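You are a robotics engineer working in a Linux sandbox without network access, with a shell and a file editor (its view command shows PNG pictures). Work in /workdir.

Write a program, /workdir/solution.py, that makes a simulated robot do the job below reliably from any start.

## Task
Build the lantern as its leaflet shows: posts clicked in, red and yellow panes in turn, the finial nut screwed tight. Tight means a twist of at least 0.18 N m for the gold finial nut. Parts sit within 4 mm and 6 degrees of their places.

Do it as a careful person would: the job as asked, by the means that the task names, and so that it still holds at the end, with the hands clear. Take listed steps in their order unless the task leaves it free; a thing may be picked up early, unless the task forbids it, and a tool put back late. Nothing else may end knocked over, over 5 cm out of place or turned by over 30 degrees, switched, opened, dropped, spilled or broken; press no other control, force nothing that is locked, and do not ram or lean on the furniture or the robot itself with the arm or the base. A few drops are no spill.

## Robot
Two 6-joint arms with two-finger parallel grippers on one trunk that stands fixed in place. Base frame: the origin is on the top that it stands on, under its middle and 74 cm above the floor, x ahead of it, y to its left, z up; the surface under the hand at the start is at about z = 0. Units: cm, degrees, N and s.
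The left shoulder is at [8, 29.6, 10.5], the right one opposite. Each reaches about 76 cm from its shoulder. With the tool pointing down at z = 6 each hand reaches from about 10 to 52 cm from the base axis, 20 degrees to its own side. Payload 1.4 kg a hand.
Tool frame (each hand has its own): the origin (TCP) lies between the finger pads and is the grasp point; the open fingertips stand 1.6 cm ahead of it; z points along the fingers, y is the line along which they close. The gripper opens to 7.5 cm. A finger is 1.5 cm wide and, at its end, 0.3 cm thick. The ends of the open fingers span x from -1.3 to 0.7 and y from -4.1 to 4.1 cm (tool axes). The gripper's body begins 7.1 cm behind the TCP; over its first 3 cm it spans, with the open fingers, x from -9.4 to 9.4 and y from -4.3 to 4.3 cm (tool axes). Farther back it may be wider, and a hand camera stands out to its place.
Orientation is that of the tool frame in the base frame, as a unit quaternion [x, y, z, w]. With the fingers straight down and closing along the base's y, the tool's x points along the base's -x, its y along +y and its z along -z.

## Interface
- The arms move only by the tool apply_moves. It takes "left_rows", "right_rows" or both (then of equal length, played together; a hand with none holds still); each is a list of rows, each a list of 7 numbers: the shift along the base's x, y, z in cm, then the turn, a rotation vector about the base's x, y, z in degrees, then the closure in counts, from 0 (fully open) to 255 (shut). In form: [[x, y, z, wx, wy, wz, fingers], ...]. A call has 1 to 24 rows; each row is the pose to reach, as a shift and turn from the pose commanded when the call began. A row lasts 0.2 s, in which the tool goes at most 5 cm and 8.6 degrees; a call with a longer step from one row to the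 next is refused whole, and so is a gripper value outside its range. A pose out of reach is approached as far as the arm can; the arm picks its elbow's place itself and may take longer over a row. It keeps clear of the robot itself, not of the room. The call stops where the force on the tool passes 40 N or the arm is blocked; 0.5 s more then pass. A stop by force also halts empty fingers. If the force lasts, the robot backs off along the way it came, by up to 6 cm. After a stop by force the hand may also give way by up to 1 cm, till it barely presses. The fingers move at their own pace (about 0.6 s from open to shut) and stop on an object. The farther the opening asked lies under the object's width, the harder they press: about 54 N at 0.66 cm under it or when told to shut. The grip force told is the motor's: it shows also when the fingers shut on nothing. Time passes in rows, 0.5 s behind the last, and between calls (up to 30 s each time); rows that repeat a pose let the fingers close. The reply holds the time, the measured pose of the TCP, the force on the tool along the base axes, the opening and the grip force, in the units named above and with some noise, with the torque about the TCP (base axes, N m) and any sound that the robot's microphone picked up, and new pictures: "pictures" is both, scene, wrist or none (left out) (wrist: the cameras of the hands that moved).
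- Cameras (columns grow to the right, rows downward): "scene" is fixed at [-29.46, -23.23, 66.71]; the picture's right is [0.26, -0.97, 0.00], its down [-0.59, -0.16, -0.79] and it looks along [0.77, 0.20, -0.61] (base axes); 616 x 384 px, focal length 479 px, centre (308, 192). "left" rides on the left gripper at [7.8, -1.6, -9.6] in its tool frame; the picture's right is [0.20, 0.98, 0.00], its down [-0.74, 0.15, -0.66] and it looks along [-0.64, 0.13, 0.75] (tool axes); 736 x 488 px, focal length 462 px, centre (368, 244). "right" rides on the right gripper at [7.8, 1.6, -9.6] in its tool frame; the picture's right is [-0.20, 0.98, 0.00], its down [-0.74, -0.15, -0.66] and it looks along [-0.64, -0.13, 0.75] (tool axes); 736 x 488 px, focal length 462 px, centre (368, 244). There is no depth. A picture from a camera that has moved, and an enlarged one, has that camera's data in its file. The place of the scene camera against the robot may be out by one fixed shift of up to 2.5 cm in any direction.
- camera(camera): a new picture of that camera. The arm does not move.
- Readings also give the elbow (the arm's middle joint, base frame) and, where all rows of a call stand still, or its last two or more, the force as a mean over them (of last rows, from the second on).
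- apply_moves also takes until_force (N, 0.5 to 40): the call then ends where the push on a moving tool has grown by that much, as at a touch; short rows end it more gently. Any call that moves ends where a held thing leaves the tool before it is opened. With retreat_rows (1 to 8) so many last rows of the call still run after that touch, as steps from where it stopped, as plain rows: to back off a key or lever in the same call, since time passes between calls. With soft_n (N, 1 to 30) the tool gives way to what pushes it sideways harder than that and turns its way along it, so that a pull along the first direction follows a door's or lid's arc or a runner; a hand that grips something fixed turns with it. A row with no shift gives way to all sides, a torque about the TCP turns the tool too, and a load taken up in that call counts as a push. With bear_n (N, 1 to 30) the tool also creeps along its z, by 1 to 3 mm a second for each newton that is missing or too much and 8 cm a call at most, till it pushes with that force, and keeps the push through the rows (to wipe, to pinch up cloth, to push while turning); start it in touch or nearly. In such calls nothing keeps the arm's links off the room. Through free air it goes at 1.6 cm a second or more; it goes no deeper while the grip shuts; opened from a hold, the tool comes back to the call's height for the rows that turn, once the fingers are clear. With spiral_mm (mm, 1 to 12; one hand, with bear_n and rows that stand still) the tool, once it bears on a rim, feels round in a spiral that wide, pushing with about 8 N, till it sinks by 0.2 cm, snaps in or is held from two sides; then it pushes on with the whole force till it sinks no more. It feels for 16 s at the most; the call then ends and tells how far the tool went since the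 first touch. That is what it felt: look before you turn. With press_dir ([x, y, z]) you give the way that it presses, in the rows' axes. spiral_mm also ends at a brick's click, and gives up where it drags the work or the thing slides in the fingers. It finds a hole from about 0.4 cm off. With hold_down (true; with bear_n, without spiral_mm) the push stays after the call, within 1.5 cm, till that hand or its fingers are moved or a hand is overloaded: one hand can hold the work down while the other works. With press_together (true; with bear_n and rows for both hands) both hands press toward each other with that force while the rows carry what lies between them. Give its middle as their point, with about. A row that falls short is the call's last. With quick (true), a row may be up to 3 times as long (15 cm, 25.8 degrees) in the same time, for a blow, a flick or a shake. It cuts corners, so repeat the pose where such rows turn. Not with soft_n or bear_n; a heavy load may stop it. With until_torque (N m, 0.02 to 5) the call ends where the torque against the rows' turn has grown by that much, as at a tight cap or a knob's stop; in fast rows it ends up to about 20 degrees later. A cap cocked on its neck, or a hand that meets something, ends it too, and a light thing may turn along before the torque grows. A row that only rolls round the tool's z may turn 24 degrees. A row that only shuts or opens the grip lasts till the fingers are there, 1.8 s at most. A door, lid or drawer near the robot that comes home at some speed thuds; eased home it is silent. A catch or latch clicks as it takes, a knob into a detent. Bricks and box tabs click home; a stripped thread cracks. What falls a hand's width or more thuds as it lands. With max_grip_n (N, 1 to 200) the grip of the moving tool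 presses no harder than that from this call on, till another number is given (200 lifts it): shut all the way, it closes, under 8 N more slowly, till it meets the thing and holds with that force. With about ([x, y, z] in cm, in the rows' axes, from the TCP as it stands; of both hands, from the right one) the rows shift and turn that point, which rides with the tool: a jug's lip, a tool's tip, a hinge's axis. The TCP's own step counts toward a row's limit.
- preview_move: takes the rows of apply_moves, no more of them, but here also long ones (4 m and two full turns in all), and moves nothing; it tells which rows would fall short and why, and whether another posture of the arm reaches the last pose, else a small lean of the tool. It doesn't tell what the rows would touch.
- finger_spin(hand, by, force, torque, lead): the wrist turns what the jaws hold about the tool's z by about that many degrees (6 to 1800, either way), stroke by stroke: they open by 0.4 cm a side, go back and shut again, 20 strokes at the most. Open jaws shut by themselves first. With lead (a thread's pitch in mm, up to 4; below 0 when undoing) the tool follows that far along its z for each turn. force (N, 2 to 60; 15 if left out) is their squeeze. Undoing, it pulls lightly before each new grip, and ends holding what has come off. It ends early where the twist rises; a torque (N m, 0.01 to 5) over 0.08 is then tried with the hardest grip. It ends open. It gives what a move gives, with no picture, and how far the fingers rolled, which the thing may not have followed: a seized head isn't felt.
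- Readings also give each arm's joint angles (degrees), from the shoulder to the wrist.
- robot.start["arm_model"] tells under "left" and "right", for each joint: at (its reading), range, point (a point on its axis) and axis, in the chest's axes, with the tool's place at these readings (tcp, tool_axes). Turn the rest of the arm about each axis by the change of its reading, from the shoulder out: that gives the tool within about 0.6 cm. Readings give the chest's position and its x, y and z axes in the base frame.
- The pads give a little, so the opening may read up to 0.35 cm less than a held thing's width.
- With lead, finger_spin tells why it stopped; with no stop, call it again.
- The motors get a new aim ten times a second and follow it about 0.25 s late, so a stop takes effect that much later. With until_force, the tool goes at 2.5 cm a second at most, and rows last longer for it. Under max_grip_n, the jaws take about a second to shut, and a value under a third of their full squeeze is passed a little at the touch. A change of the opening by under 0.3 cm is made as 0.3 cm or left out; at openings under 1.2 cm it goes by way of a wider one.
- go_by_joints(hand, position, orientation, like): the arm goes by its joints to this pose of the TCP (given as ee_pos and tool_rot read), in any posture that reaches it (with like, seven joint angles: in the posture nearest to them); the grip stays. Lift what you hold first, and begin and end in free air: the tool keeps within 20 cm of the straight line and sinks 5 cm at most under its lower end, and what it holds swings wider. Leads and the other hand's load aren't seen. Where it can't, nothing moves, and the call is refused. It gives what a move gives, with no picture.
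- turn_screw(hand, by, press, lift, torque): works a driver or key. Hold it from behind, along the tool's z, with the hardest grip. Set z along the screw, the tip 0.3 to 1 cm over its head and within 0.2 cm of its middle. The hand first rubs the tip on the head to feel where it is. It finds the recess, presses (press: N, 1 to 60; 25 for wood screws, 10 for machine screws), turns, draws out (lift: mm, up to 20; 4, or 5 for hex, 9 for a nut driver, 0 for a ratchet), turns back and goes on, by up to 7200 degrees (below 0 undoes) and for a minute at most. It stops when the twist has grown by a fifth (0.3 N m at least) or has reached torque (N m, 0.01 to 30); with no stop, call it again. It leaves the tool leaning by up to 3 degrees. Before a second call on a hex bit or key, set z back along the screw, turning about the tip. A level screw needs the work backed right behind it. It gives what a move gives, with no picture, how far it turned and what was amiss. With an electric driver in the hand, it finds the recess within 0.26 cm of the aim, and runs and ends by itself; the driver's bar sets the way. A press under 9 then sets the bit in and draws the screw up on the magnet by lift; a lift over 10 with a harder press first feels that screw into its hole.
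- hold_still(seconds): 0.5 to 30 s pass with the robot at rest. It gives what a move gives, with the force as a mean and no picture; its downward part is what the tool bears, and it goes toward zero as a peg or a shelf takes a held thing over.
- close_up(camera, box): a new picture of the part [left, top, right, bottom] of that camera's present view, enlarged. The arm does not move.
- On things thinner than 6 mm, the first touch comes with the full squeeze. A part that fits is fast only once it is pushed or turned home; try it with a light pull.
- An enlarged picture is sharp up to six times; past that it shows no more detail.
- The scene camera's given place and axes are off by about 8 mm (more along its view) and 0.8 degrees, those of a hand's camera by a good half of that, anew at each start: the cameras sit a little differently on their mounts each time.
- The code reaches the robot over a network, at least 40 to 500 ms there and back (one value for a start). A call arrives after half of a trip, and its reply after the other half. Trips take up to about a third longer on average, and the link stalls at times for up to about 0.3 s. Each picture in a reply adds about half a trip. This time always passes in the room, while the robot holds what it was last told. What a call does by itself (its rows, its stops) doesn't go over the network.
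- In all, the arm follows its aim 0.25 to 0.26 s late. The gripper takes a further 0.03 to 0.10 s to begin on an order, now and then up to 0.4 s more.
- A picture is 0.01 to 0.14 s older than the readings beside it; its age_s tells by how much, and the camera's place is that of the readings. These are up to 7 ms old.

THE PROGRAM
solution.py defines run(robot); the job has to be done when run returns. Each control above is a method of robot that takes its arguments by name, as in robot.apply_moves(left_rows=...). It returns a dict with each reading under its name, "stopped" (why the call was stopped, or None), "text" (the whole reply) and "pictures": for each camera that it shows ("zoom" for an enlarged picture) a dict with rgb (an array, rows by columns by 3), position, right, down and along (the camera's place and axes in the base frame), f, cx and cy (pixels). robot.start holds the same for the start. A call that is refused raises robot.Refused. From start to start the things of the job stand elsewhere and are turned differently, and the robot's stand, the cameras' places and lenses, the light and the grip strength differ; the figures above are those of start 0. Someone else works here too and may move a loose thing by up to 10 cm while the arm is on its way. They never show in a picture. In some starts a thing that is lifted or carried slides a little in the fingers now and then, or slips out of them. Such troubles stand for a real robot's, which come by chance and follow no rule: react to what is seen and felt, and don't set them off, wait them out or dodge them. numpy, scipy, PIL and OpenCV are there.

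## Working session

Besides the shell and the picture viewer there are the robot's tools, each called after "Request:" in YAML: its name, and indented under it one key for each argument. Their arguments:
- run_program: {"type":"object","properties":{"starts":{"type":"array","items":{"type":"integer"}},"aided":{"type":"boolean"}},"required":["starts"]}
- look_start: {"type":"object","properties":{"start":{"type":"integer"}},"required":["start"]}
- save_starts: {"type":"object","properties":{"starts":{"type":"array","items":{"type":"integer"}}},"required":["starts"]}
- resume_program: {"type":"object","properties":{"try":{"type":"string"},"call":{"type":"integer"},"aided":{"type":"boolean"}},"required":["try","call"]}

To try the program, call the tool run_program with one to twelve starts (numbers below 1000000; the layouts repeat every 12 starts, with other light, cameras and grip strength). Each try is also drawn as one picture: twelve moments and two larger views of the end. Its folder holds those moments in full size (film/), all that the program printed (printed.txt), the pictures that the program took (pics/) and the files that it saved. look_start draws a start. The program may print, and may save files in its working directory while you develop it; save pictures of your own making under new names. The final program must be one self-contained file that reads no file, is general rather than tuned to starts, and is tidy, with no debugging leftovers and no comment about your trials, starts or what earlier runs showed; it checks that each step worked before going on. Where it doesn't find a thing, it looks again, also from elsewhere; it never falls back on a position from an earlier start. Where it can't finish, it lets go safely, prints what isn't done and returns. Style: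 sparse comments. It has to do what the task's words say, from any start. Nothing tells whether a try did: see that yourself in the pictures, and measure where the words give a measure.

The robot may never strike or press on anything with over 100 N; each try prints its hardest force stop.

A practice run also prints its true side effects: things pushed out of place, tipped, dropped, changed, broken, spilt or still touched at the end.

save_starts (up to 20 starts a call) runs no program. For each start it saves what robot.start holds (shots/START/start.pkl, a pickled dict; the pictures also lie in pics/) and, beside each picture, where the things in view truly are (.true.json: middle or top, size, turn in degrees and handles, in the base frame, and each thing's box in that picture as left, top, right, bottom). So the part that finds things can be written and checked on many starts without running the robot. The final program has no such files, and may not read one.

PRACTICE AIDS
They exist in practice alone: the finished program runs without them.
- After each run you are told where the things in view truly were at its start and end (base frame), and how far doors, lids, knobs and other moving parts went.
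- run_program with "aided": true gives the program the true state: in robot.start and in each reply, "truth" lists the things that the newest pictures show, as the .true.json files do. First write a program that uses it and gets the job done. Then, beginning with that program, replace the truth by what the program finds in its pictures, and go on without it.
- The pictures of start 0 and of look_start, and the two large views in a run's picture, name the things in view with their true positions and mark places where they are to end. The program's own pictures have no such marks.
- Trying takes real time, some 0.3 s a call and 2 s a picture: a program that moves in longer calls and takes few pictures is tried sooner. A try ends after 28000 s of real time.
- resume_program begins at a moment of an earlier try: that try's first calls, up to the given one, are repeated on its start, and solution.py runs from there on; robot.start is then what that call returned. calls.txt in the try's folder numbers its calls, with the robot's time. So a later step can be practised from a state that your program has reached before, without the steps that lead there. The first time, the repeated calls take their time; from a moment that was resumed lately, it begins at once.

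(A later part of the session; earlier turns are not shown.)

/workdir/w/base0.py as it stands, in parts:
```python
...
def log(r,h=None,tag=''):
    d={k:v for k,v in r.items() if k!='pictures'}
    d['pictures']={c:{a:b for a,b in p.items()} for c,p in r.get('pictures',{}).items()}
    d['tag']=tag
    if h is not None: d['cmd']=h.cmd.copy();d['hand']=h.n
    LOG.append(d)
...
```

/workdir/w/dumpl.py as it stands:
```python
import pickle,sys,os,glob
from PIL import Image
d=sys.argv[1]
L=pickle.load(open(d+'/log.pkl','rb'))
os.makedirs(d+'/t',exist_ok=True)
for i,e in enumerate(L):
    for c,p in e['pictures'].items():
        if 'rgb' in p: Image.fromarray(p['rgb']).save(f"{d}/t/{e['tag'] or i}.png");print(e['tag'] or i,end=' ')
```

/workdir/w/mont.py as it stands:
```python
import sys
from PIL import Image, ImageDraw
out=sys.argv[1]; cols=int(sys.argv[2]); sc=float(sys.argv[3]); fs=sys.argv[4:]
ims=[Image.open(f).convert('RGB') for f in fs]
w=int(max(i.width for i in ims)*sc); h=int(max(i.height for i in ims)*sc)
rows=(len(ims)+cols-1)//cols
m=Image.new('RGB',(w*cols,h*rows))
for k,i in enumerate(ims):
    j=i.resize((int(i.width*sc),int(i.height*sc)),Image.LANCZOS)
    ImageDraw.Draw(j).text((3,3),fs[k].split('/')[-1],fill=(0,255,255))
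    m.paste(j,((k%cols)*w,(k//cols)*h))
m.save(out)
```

View /workdir/w/a.png

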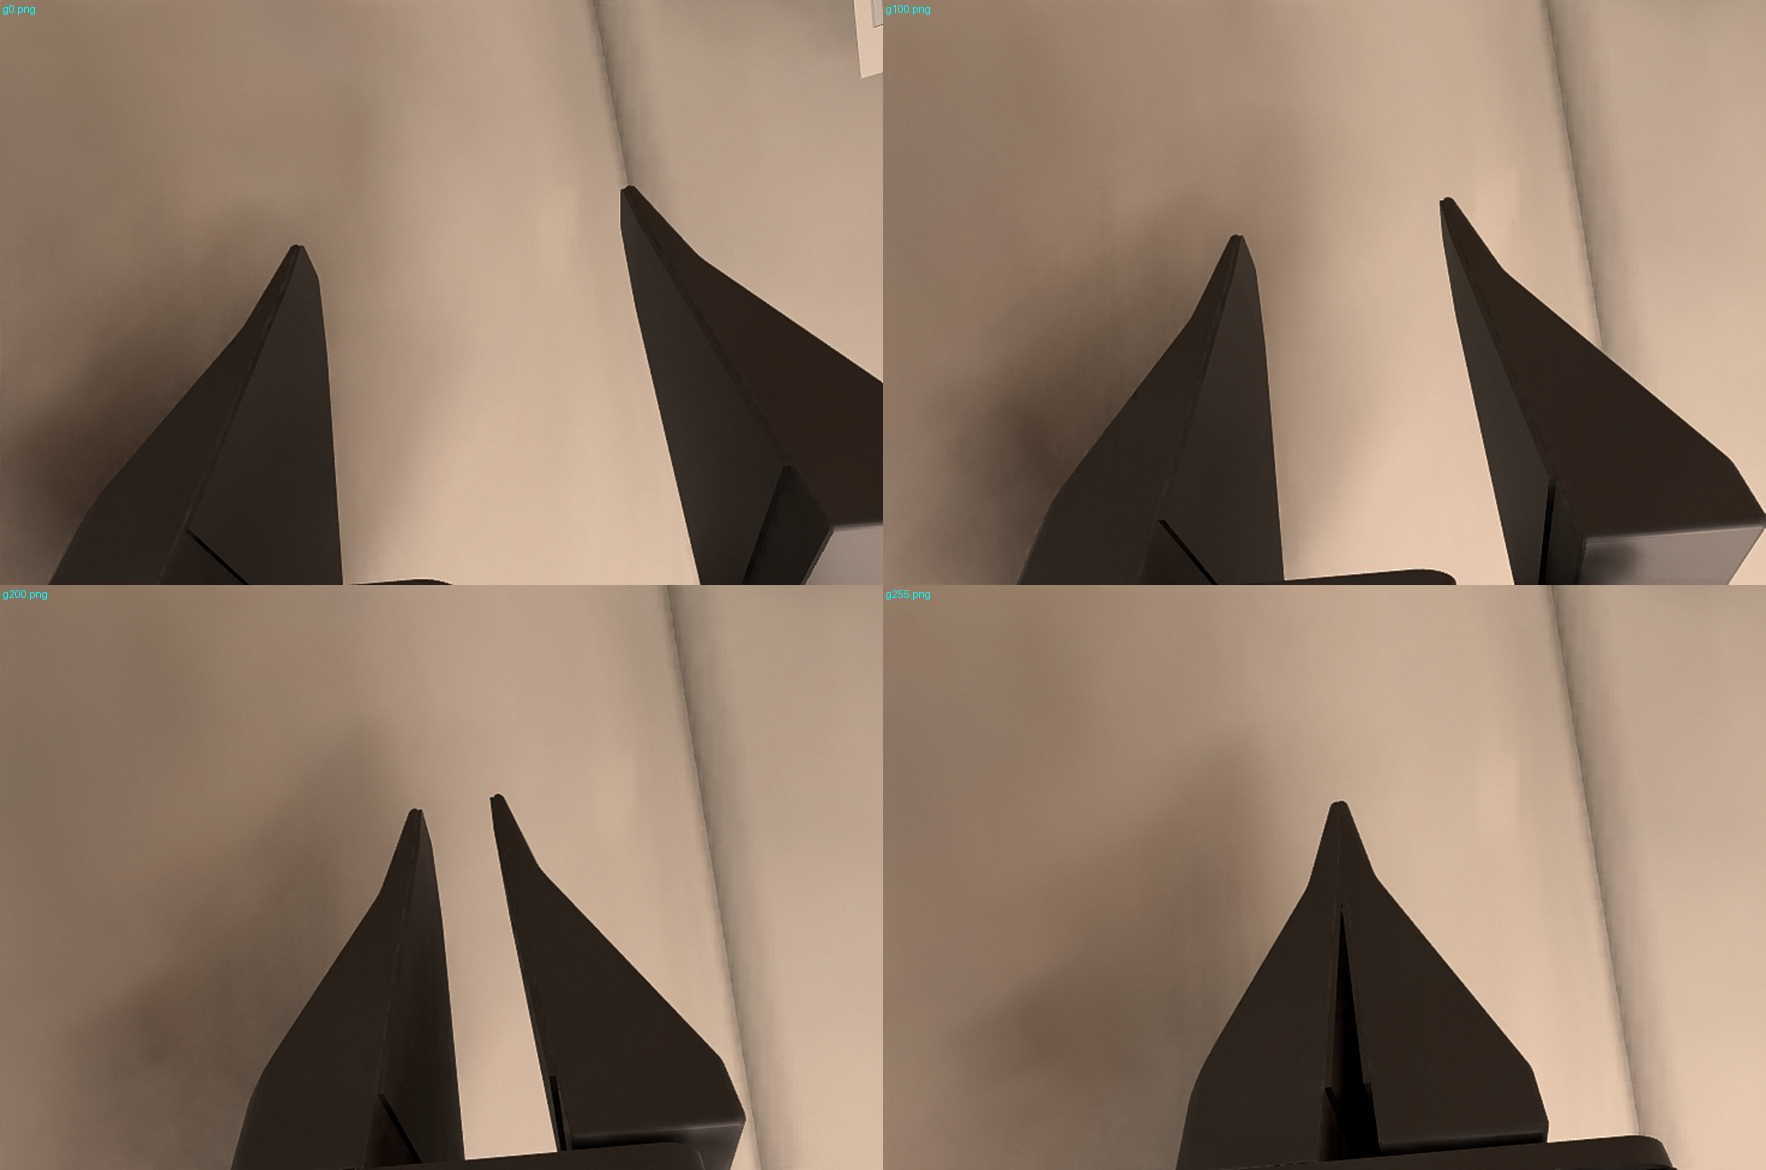

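View /workdir/w/b.png

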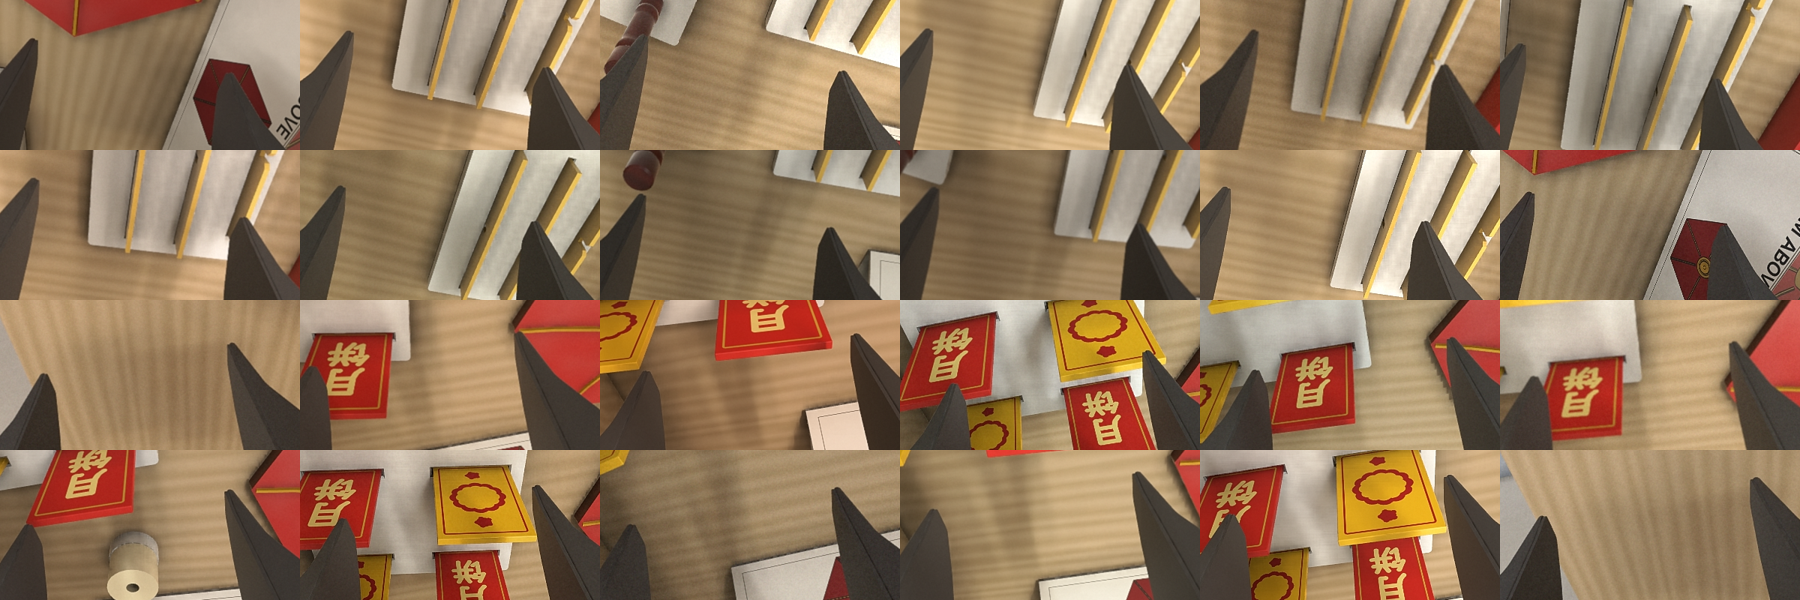

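```bash
cd /workdir; cat > w/rect.py <<'E'
import pickle,numpy as np,cv2,json,sys
from PIL import Image
def load(png):
    p=json.load(open(png[:-3]+'json'));p={k:np.array(v) if isinstance(v,list) else v for k,v in p.items()};p['rgb']=np.array(Image.open(png).convert('RGB'));return p
def proj(p,X):
    d=X-p['position'];z=d@p['along'];return np.stack([p['cx']+p['f']*(d@p['right'])/z,p['cy']+p['f']*(d@p['down'])/z],-1)
def rect(p,o,ex,ey,w,h,S):
    xs=np.arange(-w,w,1/S);ys=np.arange(h,-h,-1/S)
    X=o+xs[None,:,None]*ex+ys[:,None,None]*ey
    u=(proj(p,X)-.5).astype(np.float32)
    im=cv2.remap(p['rgb'],u[...,0],u[...,1],cv2.INTER_CUBIC)
    return im
E
cd runs/003_start4/pics; python3 - <<'E'
import sys;sys.path.insert(0,'/workdir/w')
from rect import *
import glob
from scipy.optimize import least_squares
from scipy.spatial.transform import Rotation as Rot
p=load('009_zoom.png'); print(p['f'])
# hand-picked points of the base picture
holes=np.array([[250,103],[379,113],[441,203],[367,292],[226,280],[171,183]],float)
top=np.array([[238,85],[398,97],[472,207],[382,317],[206,303],[142,181]],float)
def hexp(R,z,yaw): a=np.radians(yaw-60*np.arange(6));return np.c_[23.4+R*np.cos(a),-10.6+R*np.sin(a),np.full(6,z)]
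def res(x):
    q=dict(p);q['position']=p['position']+x[:3];Rm=Rot.from_rotvec(x[3:6]).as_matrix()
    for k in('right','down','along'):q[k]=Rm@p[k]
    r=[(proj(q,hexp(x[6],x[8],x[10]))-holes).ravel(),(proj(q,hexp(x[7],x[8],x[10]))-top).ravel()]
    F=hexp(9.35,0.05,x[10]);r.append((proj(q,F[[3,4]])-[[385,352],[201,337]]).ravel())
    r.append(proj(q,np.array([23.4,-10.6,14.1]))-[311,38]);r.append(proj(q,np.array([23.4,-10.6,x[8]]))-[306,192])
    r.append(x[:3]/1.);r.append(np.degrees(x[3:6])/1.)
    return np.concatenate(r)
s=least_squares(res,np.r_[np.zeros(6),7.2,8.8,2.6,0,-26]);print(np.round(s.x,3),np.round(s.fun,1))
E
```

```text
1721.1
[-4.8000e-01 -2.9000e-01 -1.1620e+00  3.0000e-03 -0.0000e+00 -1.0000e-02
  7.2090e+00  8.8680e+00  2.4820e+00 -1.0604e+01 -2.5488e+01] [ 0.7  0.7  0.4  0.2  0.5  0.8  0.   0.4 -0.3  0.9  1.  -0.   0.7 -0.7
 -2.6 -1.3  0.8 -0.8  0.  -0.4  0.2 -0.8 -0.6 -0.4 -1.2  0.3  0.5 -0.
  0.1 -0.2 -0.1  1.3 -0.5 -0.3 -1.2  0.2 -0.  -0.6]
```

```bash
cd /workdir; cat > w/rect2.py <<'E'
import sys;sys.path.insert(0,'/workdir/w')
from rect import *
from scipy.optimize import least_squares
from scipy.spatial.transform import Rotation as Rot
L={e['tag']:e for e in pickle.load(open('runs/005_start4/log.pkl','rb'))}
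def hexp(R,z,yaw): a=np.radians(yaw+60*np.arange(6));return np.c_[23.4+R*np.cos(a),-10.6+R*np.sin(a),np.full(6,z)]
p=L['b2z']['pictures']['zoom']
obs=(np.array([[719,918],[735,1108],[893,1203],[1062,1155],[1115,973],[929,827]],float)-[625,828])/.85
H=hexp(7.2,2.4,94)
pr=proj(p,H);idx=[np.argmin(np.linalg.norm(pr-o,axis=1)) for o in obs];print(idx,np.round(pr[idx]-obs))
def mk(x):
    q=dict(p);q['position']=p['position']+x[:3];Rm=Rot.from_rotvec(x[3:6]).as_matrix()
    for k in('right','down','along'):q[k]=Rm@p[k]
    return q
s=least_squares(lambda x:(proj(mk(x),H[idx])-obs).ravel(),np.zeros(6));print(s.x[:3],np.degrees(s.x[3:]),np.round(s.fun,1))
a=np.radians(94);ex=np.array([np.cos(a),np.sin(a),0]);ey=np.array([-ex[1],ex[0],0])
im=rect(mk(s.x),np.array([23.4,-10.6,2.4]),ex,ey,10,10,50)
im=(255*(im/255.)**.7).astype(np.uint8)
for i in range(-10,10):
  for j in range(-10,10): cv2.circle(im,(500+50*i,500+50*j),1,(0,255,0),-1)
Image.fromarray(im).save('w/a.png')
E
python3 w/rect2.py
```

```text
[np.int64(4), np.int64(5), np.int64(0), np.int64(1), np.int64(2), np.int64(3)] [[-34. -29.]
 [-21. -23.]
 [-15. -27.]
 [-12. -33.]
 [-20. -42.]
 [-35. -52.]]
[ 0.73648078 -0.42723597  0.34413664] [-1.26253543 -0.90784757  1.33029331] [ 1.1  2.8  0.7  0.7 -1.8 -1.4  0.3 -0.1 -0.4  2.4 -0.2 -4.1]
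```

View /workdir/w/a.png

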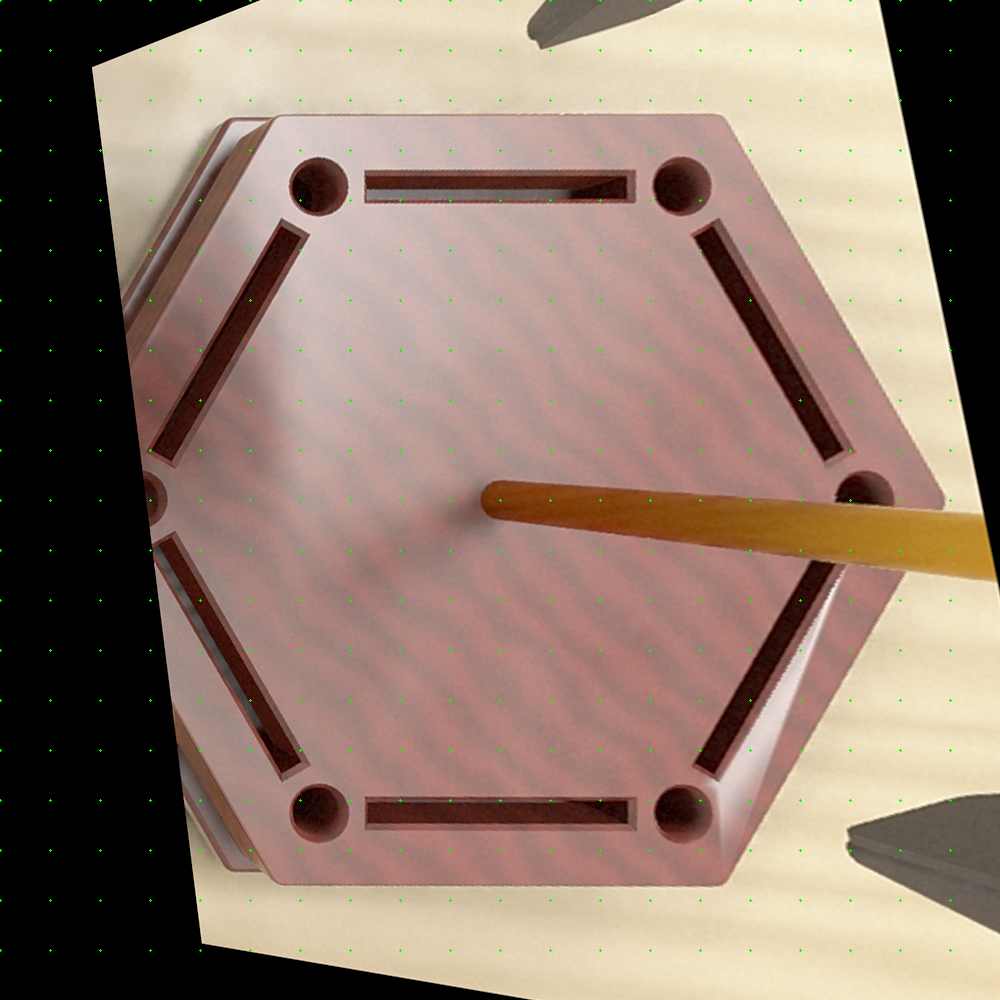

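```bash
cd /workdir; mkdir -p src
cat > src/a_kin.py <<'E'
import numpy as np
import cv2
from scipy.spatial import ConvexHull
from scipy.spatial.transform import Rotation

HANDS = ("left", "right")
UP = np.array([0., 0., 1.])
DOWN = np.diag([-1., 1., -1.])
rad, deg, norm = np.radians, np.degrees, np.linalg.norm


class Trouble(Exception):
    """A step did not work."""


# ---------------------------------------------------------------- geometry

def turn(axis, a):
    a = np.asarray(a, float)
    R = np.zeros(a.shape + (3, 3))
    i, j = (axis + 1) % 3, (axis + 2) % 3
    R[..., axis, axis] = 1
    R[..., i, i] = R[..., j, j] = np.cos(a)
    R[..., j, i] = np.sin(a)
    R[..., i, j] = -np.sin(a)
    return R


def rx(d):
    return turn(0, rad(d))


def ry(d):
    return turn(1, rad(d))


def rz(d):
    return turn(2, rad(d))


def pose(p=(0, 0, 0), R=np.eye(3)):
    p = np.asarray(p, float)
    T = np.zeros(np.broadcast_shapes(p.shape[:-1], R.shape[:-2]) + (4, 4))
    T[..., :3, :3], T[..., :3, 3], T[..., 3, 3] = R, p, 1
    return T


def inv(T):
    Rt = np.swapaxes(T[..., :3, :3], -1, -2)
    return pose(-(Rt @ T[..., :3, 3:])[..., 0], Rt)


def apply(T, P):
    return np.asarray(P, float) @ np.swapaxes(T[..., :3, :3], -1, -2) + (T[..., None, :3, 3] if T.ndim > 2 else T[:3, 3])


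def expm(w):
    return Rotation.from_rotvec(w).as_matrix()


def logm(R):
    return Rotation.from_matrix(R).as_rotvec()


def unit(v):
    v = np.asarray(v, float)
    return v / np.maximum(norm(v, axis=-1, keepdims=True), 1e-9)


def shifted(T, d):
    return pose(T[..., :3, 3] + np.asarray(d, float), T[..., :3, :3])


def swing(a, b):
    """The smallest rotation that takes direction a to direction b."""
    c = np.cross(a, b)
    return expm(unit(c) * np.arctan2(norm(c), np.dot(a, b)))


def angle(a, b):
    return deg(np.arctan2(norm(np.cross(a, b)), np.dot(a, b)))


def heading(v):
    return deg(np.arctan2(v[1], v[0]))


def apart(A, B):
    return norm(A[:3, 3] - B[:3, 3]), deg(norm(logm(A[:3, :3].T @ B[:3, :3])))


def line(A, B, n):
    s = np.arange(1, n + 1)[:, None] / n
    return pose(A[:3, 3] + s * (B[:3, 3] - A[:3, 3]), expm(s * logm(B[:3, :3] @ A[:3, :3].T)) @ A[:3, :3])


def pointing(head, lean):
    """Tool axes with level jaws, the fingers leaning from straight down toward the heading."""
    return rz(head) @ ry(-np.asarray(lean, float)) @ DOWN


# -------------------------------------------------------------- kinematics

SHOULDER, UPPER, FORE, BEND, WRIST = 2.0, 26.41, 25.22, rad(13.74), 7.41
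WRIST_IN_TOOL = np.array([-4.406, 0, -16.62])
LEVEL = np.array([[0., 0, 1], [0, 1, 0], [-1, 0, 0]])
LOW = rad([-145, -88, 2, -88, -88, -118])
HIGH = rad([145, 118, 175, 88, 88, 118])


def forward(root, q):
    """Tool pose, and the places of shoulder, elbow, pitch joint and wrist."""
    q = np.moveaxis(q, -1, 0)
    fore = q[1] + q[2] - np.pi / 2
    pitch = fore + q[3]
    one = np.ones_like(pitch)
    r = np.cumsum([SHOULDER * one, UPPER * np.sin(q[1]), FORE * np.cos(fore - BEND), WRIST * np.cos(pitch)], 0)
    z = np.cumsum([0 * one, UPPER * np.cos(q[1]), -FORE * np.sin(fore - BEND), -WRIST * np.sin(pitch)], 0)
    joints = np.stack([r * np.cos(q[0]), r * np.sin(q[0]), z], -1) + root
    R = turn(2, q[0]) @ turn(1, pitch) @ turn(2, q[4]) @ turn(0, q[5]) @ LEVEL
    return pose(joints[3] - R @ WRIST_IN_TOOL, R), joints


def inverse(root, T):
    """Joint angles, and the room left to the nearest limit in degrees (below 0: out of reach)."""
    R = T[..., :3, :3]
    W = T[..., :3, 3] + R @ WRIST_IN_TOOL - root
    yaw = np.arctan2(W[..., 1], W[..., 0])
    M = turn(2, -yaw) @ R @ LEVEL.T
    pitch = np.arctan2(-M[..., 2, 0], M[..., 0, 0])
    pitch = np.where(pitch < -np.pi / 2, pitch + 2 * np.pi, pitch)
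    reach = np.hypot(W[..., 0], W[..., 1])
    r, z = reach - SHOULDER - WRIST * np.cos(pitch), W[..., 2] + WRIST * np.sin(pitch)
    d = np.hypot(r, z)
    knee = np.arccos(np.clip((d * d - UPPER ** 2 - FORE ** 2) / (2 * UPPER * FORE), -1, 1))
    lift = np.arctan2(r, z) - np.arctan2(FORE * np.sin(knee), UPPER + FORE * np.cos(knee))
    elbow = knee + BEND
    q = np.stack([yaw, lift, elbow, pitch - lift - elbow + np.pi / 2, np.arcsin(np.clip(M[..., 1, 0], -1, 1)),
                  np.arctan2(-M[..., 1, 2], M[..., 1, 1])], -1)
    room = deg(np.minimum(q - LOW, HIGH - q).min(-1))
    return q, np.minimum(room, np.minimum(5 * (UPPER + FORE - 0.3 - d), 3 * (reach - 6)))
E
cat > w/exp_base.py <<'E'
import pickle
LOG=[]
class H:
    def __init__(s,robot,n):
        s.r=robot;s.n=n;s.last=robot.start;s.cmd=s.meas();s.g=0;s.root=np.array([6,30 if n=='left' else -30,10.5])
    def meas(s):
        return pose(s.last[s.n+'_ee_pos'],Rotation.from_quat(s.last[s.n+'_tool_rot']).as_matrix())
    def rows(s,Ts,**kw):
        rows=[[*map(float,T[:3,3]-s.cmd[:3,3]),*map(float,deg(logm(T[:3,:3]@s.cmd[:3,:3].T))),s.g] for T in Ts]
        r=s.r.apply_moves(**{s.n+'_rows':rows},**kw);s.last=r;s.cmd=Ts[-1].copy();log(r,s)
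        if r['stopped'] or 'out of reach' in r['text']:
            print('SHORT',r['stopped'],[l for l in r['text'].split('\n') if 'reach' in l]);s.cmd=s.meas()
        return r
    def show(s,tag=''):
        r=s.last;print(tag,s.n,'pos',r[s.n+'_ee_pos'],'err',s.err(),'F',r[s.n+'_contact_force'],'w',r[s.n+'_width'],r[s.n+'_finger_force'],[l for l in r['text'].split('\n') if not l.startswith(('left_','right_','chest','time')) and 'allow a turn' not in l])
    def goj(s,T,**kw):
        q0,_=inverse(s.root,s.cmd);q1,m=inverse(s.root,T)
        if m<1: print('UNREACH',np.round(deg(q1)),m);return None
        n=1
        while True:
            Ts=forward(s.root,q0+(q1-q0)*np.arange(n+1)[:,None]/n)[0]
            d=np.array([apart(a,b) for a,b in zip(Ts,Ts[1:])]).max(0)
            if d[0]<3.5 and d[1]<7:break
            n+=1
        for i in range(1,len(Ts),24): r=s.rows(Ts[i:i+24],**kw)
        return r
    def go(s,T,step=1.5,**kw):
        d,a=apart(s.cmd,T);n=int(max(1,np.ceil(d/step),np.ceil(a/6)));Ts=line(s.cmd,T,n)
        if inverse(s.root,Ts)[1].min()<0: print('LINE UNREACH',inverse(s.root,Ts)[1].min())
        for i in range(0,n,24): r=s.rows(Ts[i:i+24],**kw)
        return r
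    def by(s,d,**kw): return s.go(shifted(s.cmd,d),**kw)
    def grip(s,w,**kw):
        s.g=int(round(255*(1-w/7.5)));return s.rows([s.cmd]*3,**kw)
    def err(s):
        M=s.meas();return np.round(np.r_[(M[:3,3]-s.cmd[:3,3])*10,deg(logm(M[:3,:3]@s.cmd[:3,:3].T))],1)
def tool(p,head=0,lean=0,side=0,roll=0):
    return pose(p,rz(head)@ry(-lean)@rx(side)@rz(roll)@DOWN)
def log(r,h=None,tag=''):
    d={k:v for k,v in r.items() if k!='pictures'}
    d['pictures']={c:dict(p) for c,p in r.get('pictures',{}).items()}
    d['tag']=tag
    if h is not None: d['cmd']=h.cmd.copy();d['hand']=h.n;d['meas']=h.meas();d['w']=h.last[h.n+'_width']
    LOG.append(d)
def dump(): pickle.dump(LOG,open('log.pkl','wb'))
def pic(h,tag,box=None,cam=None):
    r=h.r.camera(camera=cam or h.n) if box is None else h.r.close_up(camera=cam or h.n,box=box)
    log(r,h,tag);return list(r['pictures'].values())[0]
def zoom(h,tag,sc,p,half,cam=None):
    d=p-sc['position'];z=d@sc['along'];u=sc['cx']+sc['f']*d@sc['right']/z;v=sc['cy']+sc['f']*d@sc['down']/z;s=half*sc['f']/z
    Hh,W=sc['rgb'].shape[:2]
    b=[max(0,int(u-s*1.5)),max(0,int(v-s)),min(W,int(u+s*1.5)),min(Hh,int(v+s))]
    if b[2]-b[0]<20 or b[3]-b[1]<20: print('zoom out of view',tag);return
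    pic(h,tag,b,cam)
E
cat src/a_kin.py w/exp_base.py > solution.py; cat >> solution.py <<'E'
def run(robot):
    L=H(robot,'left');R=H(robot,'right')
    sc=robot.start['pictures']['scene']
    print(deg(inverse(L.root,L.cmd)[0]),deg(inverse(R.root,R.cmd)[0]),forward(R.root,inverse(R.root,R.cmd)[0])[0]-R.cmd)
    try:
        R.goj(tool([36,-30,22],lean=25));L.goj(tool([36,28,22],lean=25))
        # post
        G=tool([40.3,13.3,8.6],-26,20)
        L.goj(shifted(G,[-1,0.5,8]));L.grip(3.5);L.go(G);pic(L,'post0');L.grip(0);L.show('post');pic(L,'post1')
        L.by([0,0,3],step=.5);L.show('lift');L.by([0,0,9]);
        L.goj(tool([38,0,16],-43,20));pic(L,'post2')
        R.goj(tool([30,-20,14],60,40));p=pic(R,'post3');zoom(R,'post4',p,np.array([38,0,12.5]),6);zoom(R,'post5',p,np.array([38,0,9]),2.5)
        R.goj(tool([36,-30,22],lean=25))
        # insertion on the truth
        hole=np.array([23.4+7.25*np.cos(rad(94)),-10.6+7.25*np.sin(rad(94)),2.4])
        L.goj(tool(hole+[0,3,7.8+3],-63,20));L.go(tool(hole+[0,0,7.8+.8],-63,20));L.show('hover');pic(L,'ins0')
        R.goj(tool([18,-20,18],70,12));p=pic(R,'ins1');zoom(R,'ins2',p,hole+[0,0,1],3)
        L.by([0,0,-1.5],step=.3,until_force=4);L.show('touch');zoom(R,'ins3',p,hole+[0,0,1],3)
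        L.rows([L.cmd]*3,bear_n=25,spiral_mm=5,press_dir=[0,0,-1]);L.show('spiral');zoom(R,'ins4',p,hole+[0,0,1],3)
        L.rows([L.cmd]*1);L.show('after');
        L.grip(3.5);L.show('open');L.by([-1,2,6]);pic(R,'ins5')
        R.goj(tool([36,-30,22],lean=25))
        L.goj(tool([30,14,22],-35,25))
        # roof
        G=tool([47.8,-15.4,4.3],19,12)
        R.goj(shifted(G,[-3,-1,6]));R.grip(6);R.go(G);pic(R,'roof0');R.show('roof');R.grip(0);R.show('roof');pic(R,'roof1')
        R.by([0,0,3]);R.show('lift');R.goj(tool([40,-16,24],22,30));pic(R,'roof2')
        R.goj(tool([38,-8,32],60,85));R.show('tilt')
        L.goj(tool([40,16,30],-75,55));p=pic(L,'roof3');zoom(L,'roof4',p,np.array([38,-8,32.]),11)
        zoom(R,'roof5',sc,np.array([38,-8,32.]),11,'scene')
        L.goj(tool([30,18,24],-35,25))
    finally: dump()
E
```

```text
(no output)
```

Request:
run_program:
  starts: [4]
  aided: true

```text
start 4: the program ran to its end; ended at 73 s after 48 calls; force stops 0; side effects: lamp roof is still touched; picture: runs/008_start4/film.png
truly, at the start (base frame, cm): lantern base middle [23.4, -10.6, 7.2], turned 94.0 degrees; red lantern pane middle [29.9, -33.0, 5.1], turned -89.0 degrees; yellow lantern pane middle [30.0, -41.6, 5.1], turned -89.0 degrees; red lantern pane middle [37.5, -41.5, 5.1], turned -89.0 degrees; yellow lantern pane middle [37.4, -32.9, 5.1], turned -89.0 degrees; red lantern pane middle [44.9, -32.8, 5.1], turned -89.0 degrees; yellow lantern pane middle [45.0, -41.4, 5.1], turned -89.0 degrees; ring light middle [49.8, 14.5, 2.2], turned -154.0 degrees; lantern roof middle [47.8, -15.4, 1.9], turned -100.0 degrees; lantern post middle [26.4, 20.6, 5.3], turned -91.0 degrees; lantern post middle [26.3, 13.6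, 5.3], turned -91.0 degrees; lantern post middle [33.4, 20.4, 5.3], turned -91.0 degrees; lantern post middle [33.3, 13.4, 5.3], turned -91.0 degrees; lantern post middle [40.4, 20.3, 5.3], turned -91.0 degrees; lantern post middle [40.3, 13.3, 5.3], turned -91.0 degrees; gold finial nut middle [44.3, 2.8, 1.3], turned 176.0 degrees
truly, at the end (base frame, cm): lantern base middle [16.4, -9.6, 7.2], turned 95.0 degrees; red lantern pane middle [29.9, -33.0, 5.1], turned -89.0 degrees; yellow lantern pane middle [30.0, -41.6, 5.1], turned -89.0 degrees; red lantern pane middle [37.5, -41.5, 5.1], turned -89.0 degrees; yellow lantern pane middle [37.4, -32.9, 5.1], turned -89.0 degrees; red lantern pane middle [44.9, -32.8, 5.1], turned -89.0 degrees; yellow lantern pane middle [45.0, -41.4, 5.1], turned -89.0 degrees; lantern roof middle [39.2, -6.1, 29.6], turned -38.0 degrees; lantern post middle [26.4, 20.6, 5.3], turned -91.0 degrees; lantern post middle [26.3, 13.6, 5.3], turned -91.0 degrees; lantern post middle [22.6, -3.4, 4.5], turned -134.0 degrees; gold finial nut middle [44.3, 2.8, 1.3], turned 176.0 degrees; post holder middle [33.3, 16.9, 1.0], turned -91.0 degrees; fork carton middle [31.0, 29.4, 2.8], turned -90.0 degrees; short gold divider middle [31.0, 33.4, 1.8], turned 0.0 degrees; divider holder middle [38.5, 32.7, 0.7], turned -90.0 degrees
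[-0.25915919 24.84870521 72.46648087 82.4533919  -0.34226927 -0.48903323] [ 0.2058966  24.84479614 72.7492753  82.06065149  0.22690807  0.55035395] [[ 1.11022302e-16  1.73472348e-18  5.72458747e-17  0.00000000e+00]
 [ 2.60208521e-18  0.00000000e+00  0.00000000e+00  0.00000000e+00]
 [-5.81132364e-17  1.73472348e-18  1.11022302e-16  7.10542736e-15]
 [ 0.00000000e+00  0.00000000e+00  0.00000000e+00  0.00000000e+00]]
post left pos [40.34, 13.22, 8.72] err [ 0.4 -0.8  1.2  0.3  0.1  0.2] F [-0.3, 0.4, 2.3] w 1.29 52.7 []
lift left pos [40.43, 13.36, 11.44] err [ 1.3  0.6 -1.6  0.5  0.2  0.4] F [-0.6, -1.0, -2.0] w 1.29 53.0 []
hover left pos [22.74, -3.15, 11.07] err [-1.5  2.2  0.7  0.2  0.4 -0.1] F [-1.3, 4.1, -2.0] w 1.29 53.1 []
touch left pos [22.75, -3.32, 9.67] err [-1.4  0.5  1.7  0.1  0.4 -0.1] F [0.5, 0.7, 1.0] w 1.29 52.7 []
SHORT stopped in row 3 (left hand): it sank and bears again, or is held from two sides; the commanded pose is now the measured one []
spiral left pos [22.63, -3.76, 8.13] err [0. 0. 0. 0. 0. 0.] F [1.6, -2.6, 5.0] w 1.27 53.2 ['the left tool went since the first touch: [-0.05, -0.44, -0.87]', 'stopped in row 3 (left hand): it sank and bears again, or is held from two sides; the commanded pose is now the measured one']
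after left pos [22.63, -3.76, 8.14] err [ 0.   0.   0.1 -0.   0.   0.1] F [0.9, -2.1, 5.5] w 1.27 53.1 []
open left pos [22.68, -3.75, 8.18] err [ 0.5  0.1  0.5 -0.1 -0.1  0.3] F [-0.1, 0.3, -0.5] w 3.47 0.1 []
roof right pos [47.87, -15.29, 4.25] err [ 0.7  1.1 -0.5 -0.  -0.1 -0. ] F [-1.6, -0.6, 1.2] w 6.0 0.0 []
roof right pos [47.96, -15.26, 4.21] err [ 1.6  1.4 -0.9  0.  -0.1 -0.2] F [-0.7, 0.5, 0.6] w 3.45 52.9 []
lift right pos [47.95, -15.27, 6.95] err [ 1.5  1.3 -3.5  0.1  0.  -0.1] F [-1.2, 0.3, -3.1] w 3.45 52.8 []
tilt right pos [38.04, -8.01, 31.15] err [ 0.4 -0.1 -8.5 -0.4  1.9 -0.5] F [2.0, 1.2, 0.9] w 3.45 52.8 []
```

```bash
cd /workdir; D=runs/008_start4; python3 w/dumpl.py $D; python3 - <<'E'
import pickle
L=pickle.load(open('runs/008_start4/log.pkl','rb'))
for i,e in enumerate(L):
    print(i,e['tag'],e.get('time'),[t['centre'] for t in e.get('truth',[]) if 'base' in t['name']] if isinstance(e.get('truth'),list) else type(e.get('truth')),end=' | ')
E
cd $D/t; python3 /workdir/w/mont.py /workdir/w/a.png 4 0.64 post0.png post2.png post4.png post5.png ins0.png ins1.png ins2.png ins5.png roof1.png roof3.png roof4.png roof5.png
```

```text
post0 post1 post2 post3 post4 post5 ins0 ins1 ins2 ins3 ins4 ins5 roof0 roof1 roof2 roof3 roof4 roof5 0  1.5 [[23.4, -10.6, 7.2]] | 1  3.1 [[23.4, -10.6, 7.2]] | 2  4.8 [[23.4, -10.6, 7.2]] | 3  6.4 [[23.4, -10.6, 7.2]] | 4  8.3 [[23.4, -10.6, 7.2]] | 5 post0 None [[23.4, -10.6, 7.2]] | 6  10.1 [[23.4, -10.6, 7.2]] | 7 post1 None [[23.4, -10.6, 7.2]] | 8  12.3 [[23.4, -10.6, 7.2]] | 9  14.6 [[23.4, -10.6, 7.2]] | 10  16.3 [[23.4, -10.6, 7.2]] | 11 post2 None [[23.4, -10.6, 7.2]] | 12  19.1 [[16.5, -9.6, 7.2]] | 13 post3 None [[16.5, -9.6, 7.2]] | 14 post4 None [[16.5, -9.6, 7.2]] | 15 post5 None [[16.5, -9.6, 7.2]] | 16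  22.6 [[16.5, -9.6, 7.2]] | 17  24.4 [[16.5, -9.6, 7.2]] | 18  25.8 [[16.5, -9.6, 7.2]] | 19 ins0 None [[16.5, -9.6, 7.2]] | 20  29.0 [[16.5, -9.6, 7.2]] | 21 ins1 None [[16.5, -9.6, 7.2]] | 22 ins2 None [[16.5, -9.6, 7.2]] | 23  31.4 [[16.5, -9.6, 7.2]] | 24 ins3 None [[16.5, -9.6, 7.2]] | 25  42.8 [[16.4, -9.6, 7.2]] | 26 ins4 None [[16.4, -9.6, 7.2]] | 27  44.0 [[16.4, -9.6, 7.2]] | 28  46.4 [[16.4, -9.6, 7.2]] | 29  48.1 [[16.4, -9.6, 7.2]] | 30 ins5 None [[16.4, -9.6, 7.2]] | 31  51.4 [[16.4, -9.6, 7.2]] | 32  53.5 [[16.4, -9.6, 7.2]] | 33  55.7 [[16.4, -9.6, 7.2]] | 34  57.2 [[16.4, -9.6, 7.2]] | 35  58.9 [[16.4, -9.6, 7.2]] | 36 roof0 None [[16.4, -9.6, 7.2]] | 37  60.9 [[16.4, -9.6, 7.2]] | 38 roof1 None [[16.4, -9.6, 7.2]] | 39  62.4 [[16.4, -9.6, 7.2]] | 40  64.4 [[16.4, -9.6, 7.2]] | 41 roof2 None [[16.4, -9.6, 7.2]] | 42  67.5 [[16.4, -9.6, 7.2]] | 43  70.0 [[16.4, -9.6, 7.2]] | 44 roof3 None [[16.4, -9.6, 7.2]] | 45 roof4 None [[16.4, -9.6, 7.2]] | 46 roof5 None [[16.4, -9.6, 7.2]] | 47  73.2 [[16.4, -9.6, 7.2]] | 
```

View /workdir/w/a.png

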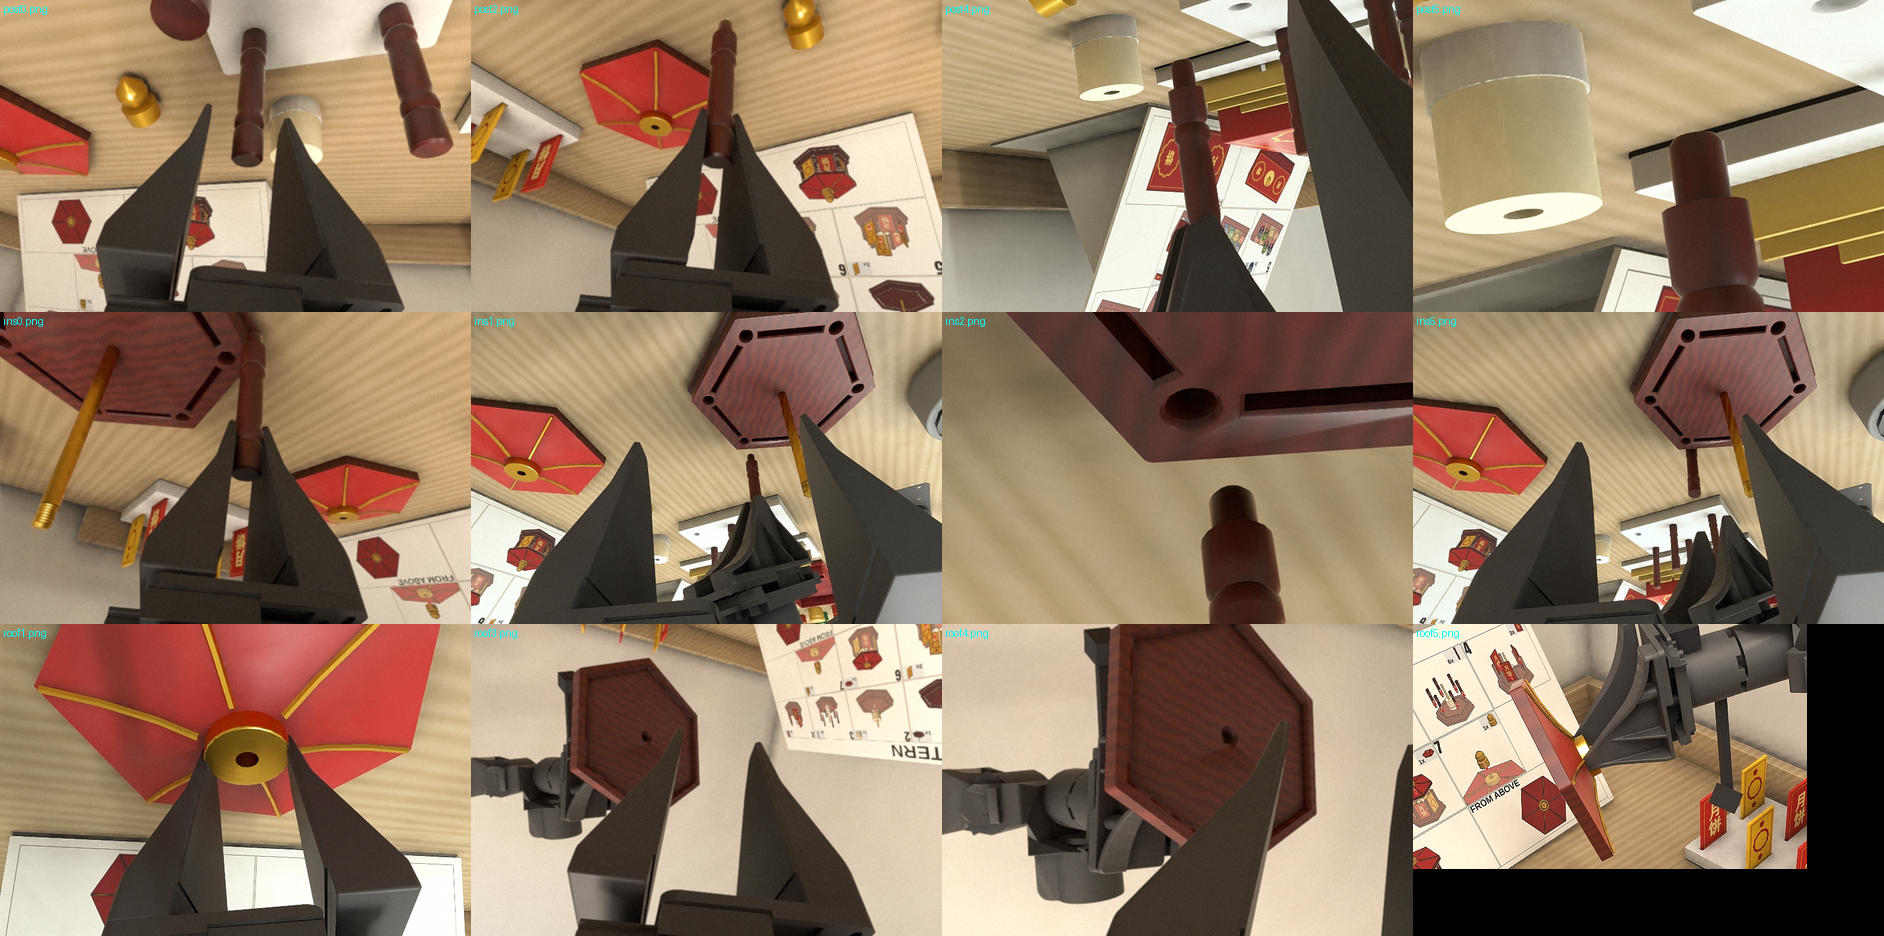

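```bash
cd /workdir
cat > w/prof.py <<'E'
import sys;sys.path.insert(0,'/workdir/w')
from rect import *
def side(p,o,ax,w,h,S):
    v=o-p['position'];v/=np.linalg.norm(v);ax=np.array(ax,float);ex=np.cross(v,ax);ex/=np.linalg.norm(ex)
    im=rect(p,o,ex,ax,w,h,S);im=(255*(im/255.)**.7).astype(np.uint8)
    for i in np.arange(-int(w),w,.5):
        for j in np.arange(-int(h),h,.5): cv2.circle(im,(int((w+i)*S),int((h+j)*S)),1,(0,255,0) if i%1 or j%1 else (0,0,255),-1)
    print('elev',np.degrees(np.arcsin(v@ax)),np.linalg.norm(o-p['position']))
    return im
L={e['tag']:e for e in pickle.load(open('runs/008_start4/log.pkl','rb'))}
z=lambda t:list(L[t]['pictures'].values())[0]
ims=[side(z('post4'),np.array([38,0,12.5]),[0,0,1],2.5,5.5,80),side(z('post5'),np.array([38,0,9.5]),[0,0,1],2,2.75,160)]
def ray(p,u,v): return p['along']+(u-p['cx'])/p['f']*p['right']+(v-p['cy'])/p['f']*p['down']
p=z('post5');r=ray(p,150,190);o=p['position']+r/np.linalg.norm(r)*np.linalg.norm(np.array([49.8,14.5,2.2])-p['position'])
ims.append(side(p,o,[0,0,1],2.5,3.4375,128))
Image.fromarray(np.hstack([i[:880] for i in ims])).save('w/a.png')
E
python3 w/prof.py
```

```text
elev -6.687236834129606 33.834409999289186
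elev -11.667188273333995 34.31795739842335
elev -14.099441568911722 53.9864445949166
```

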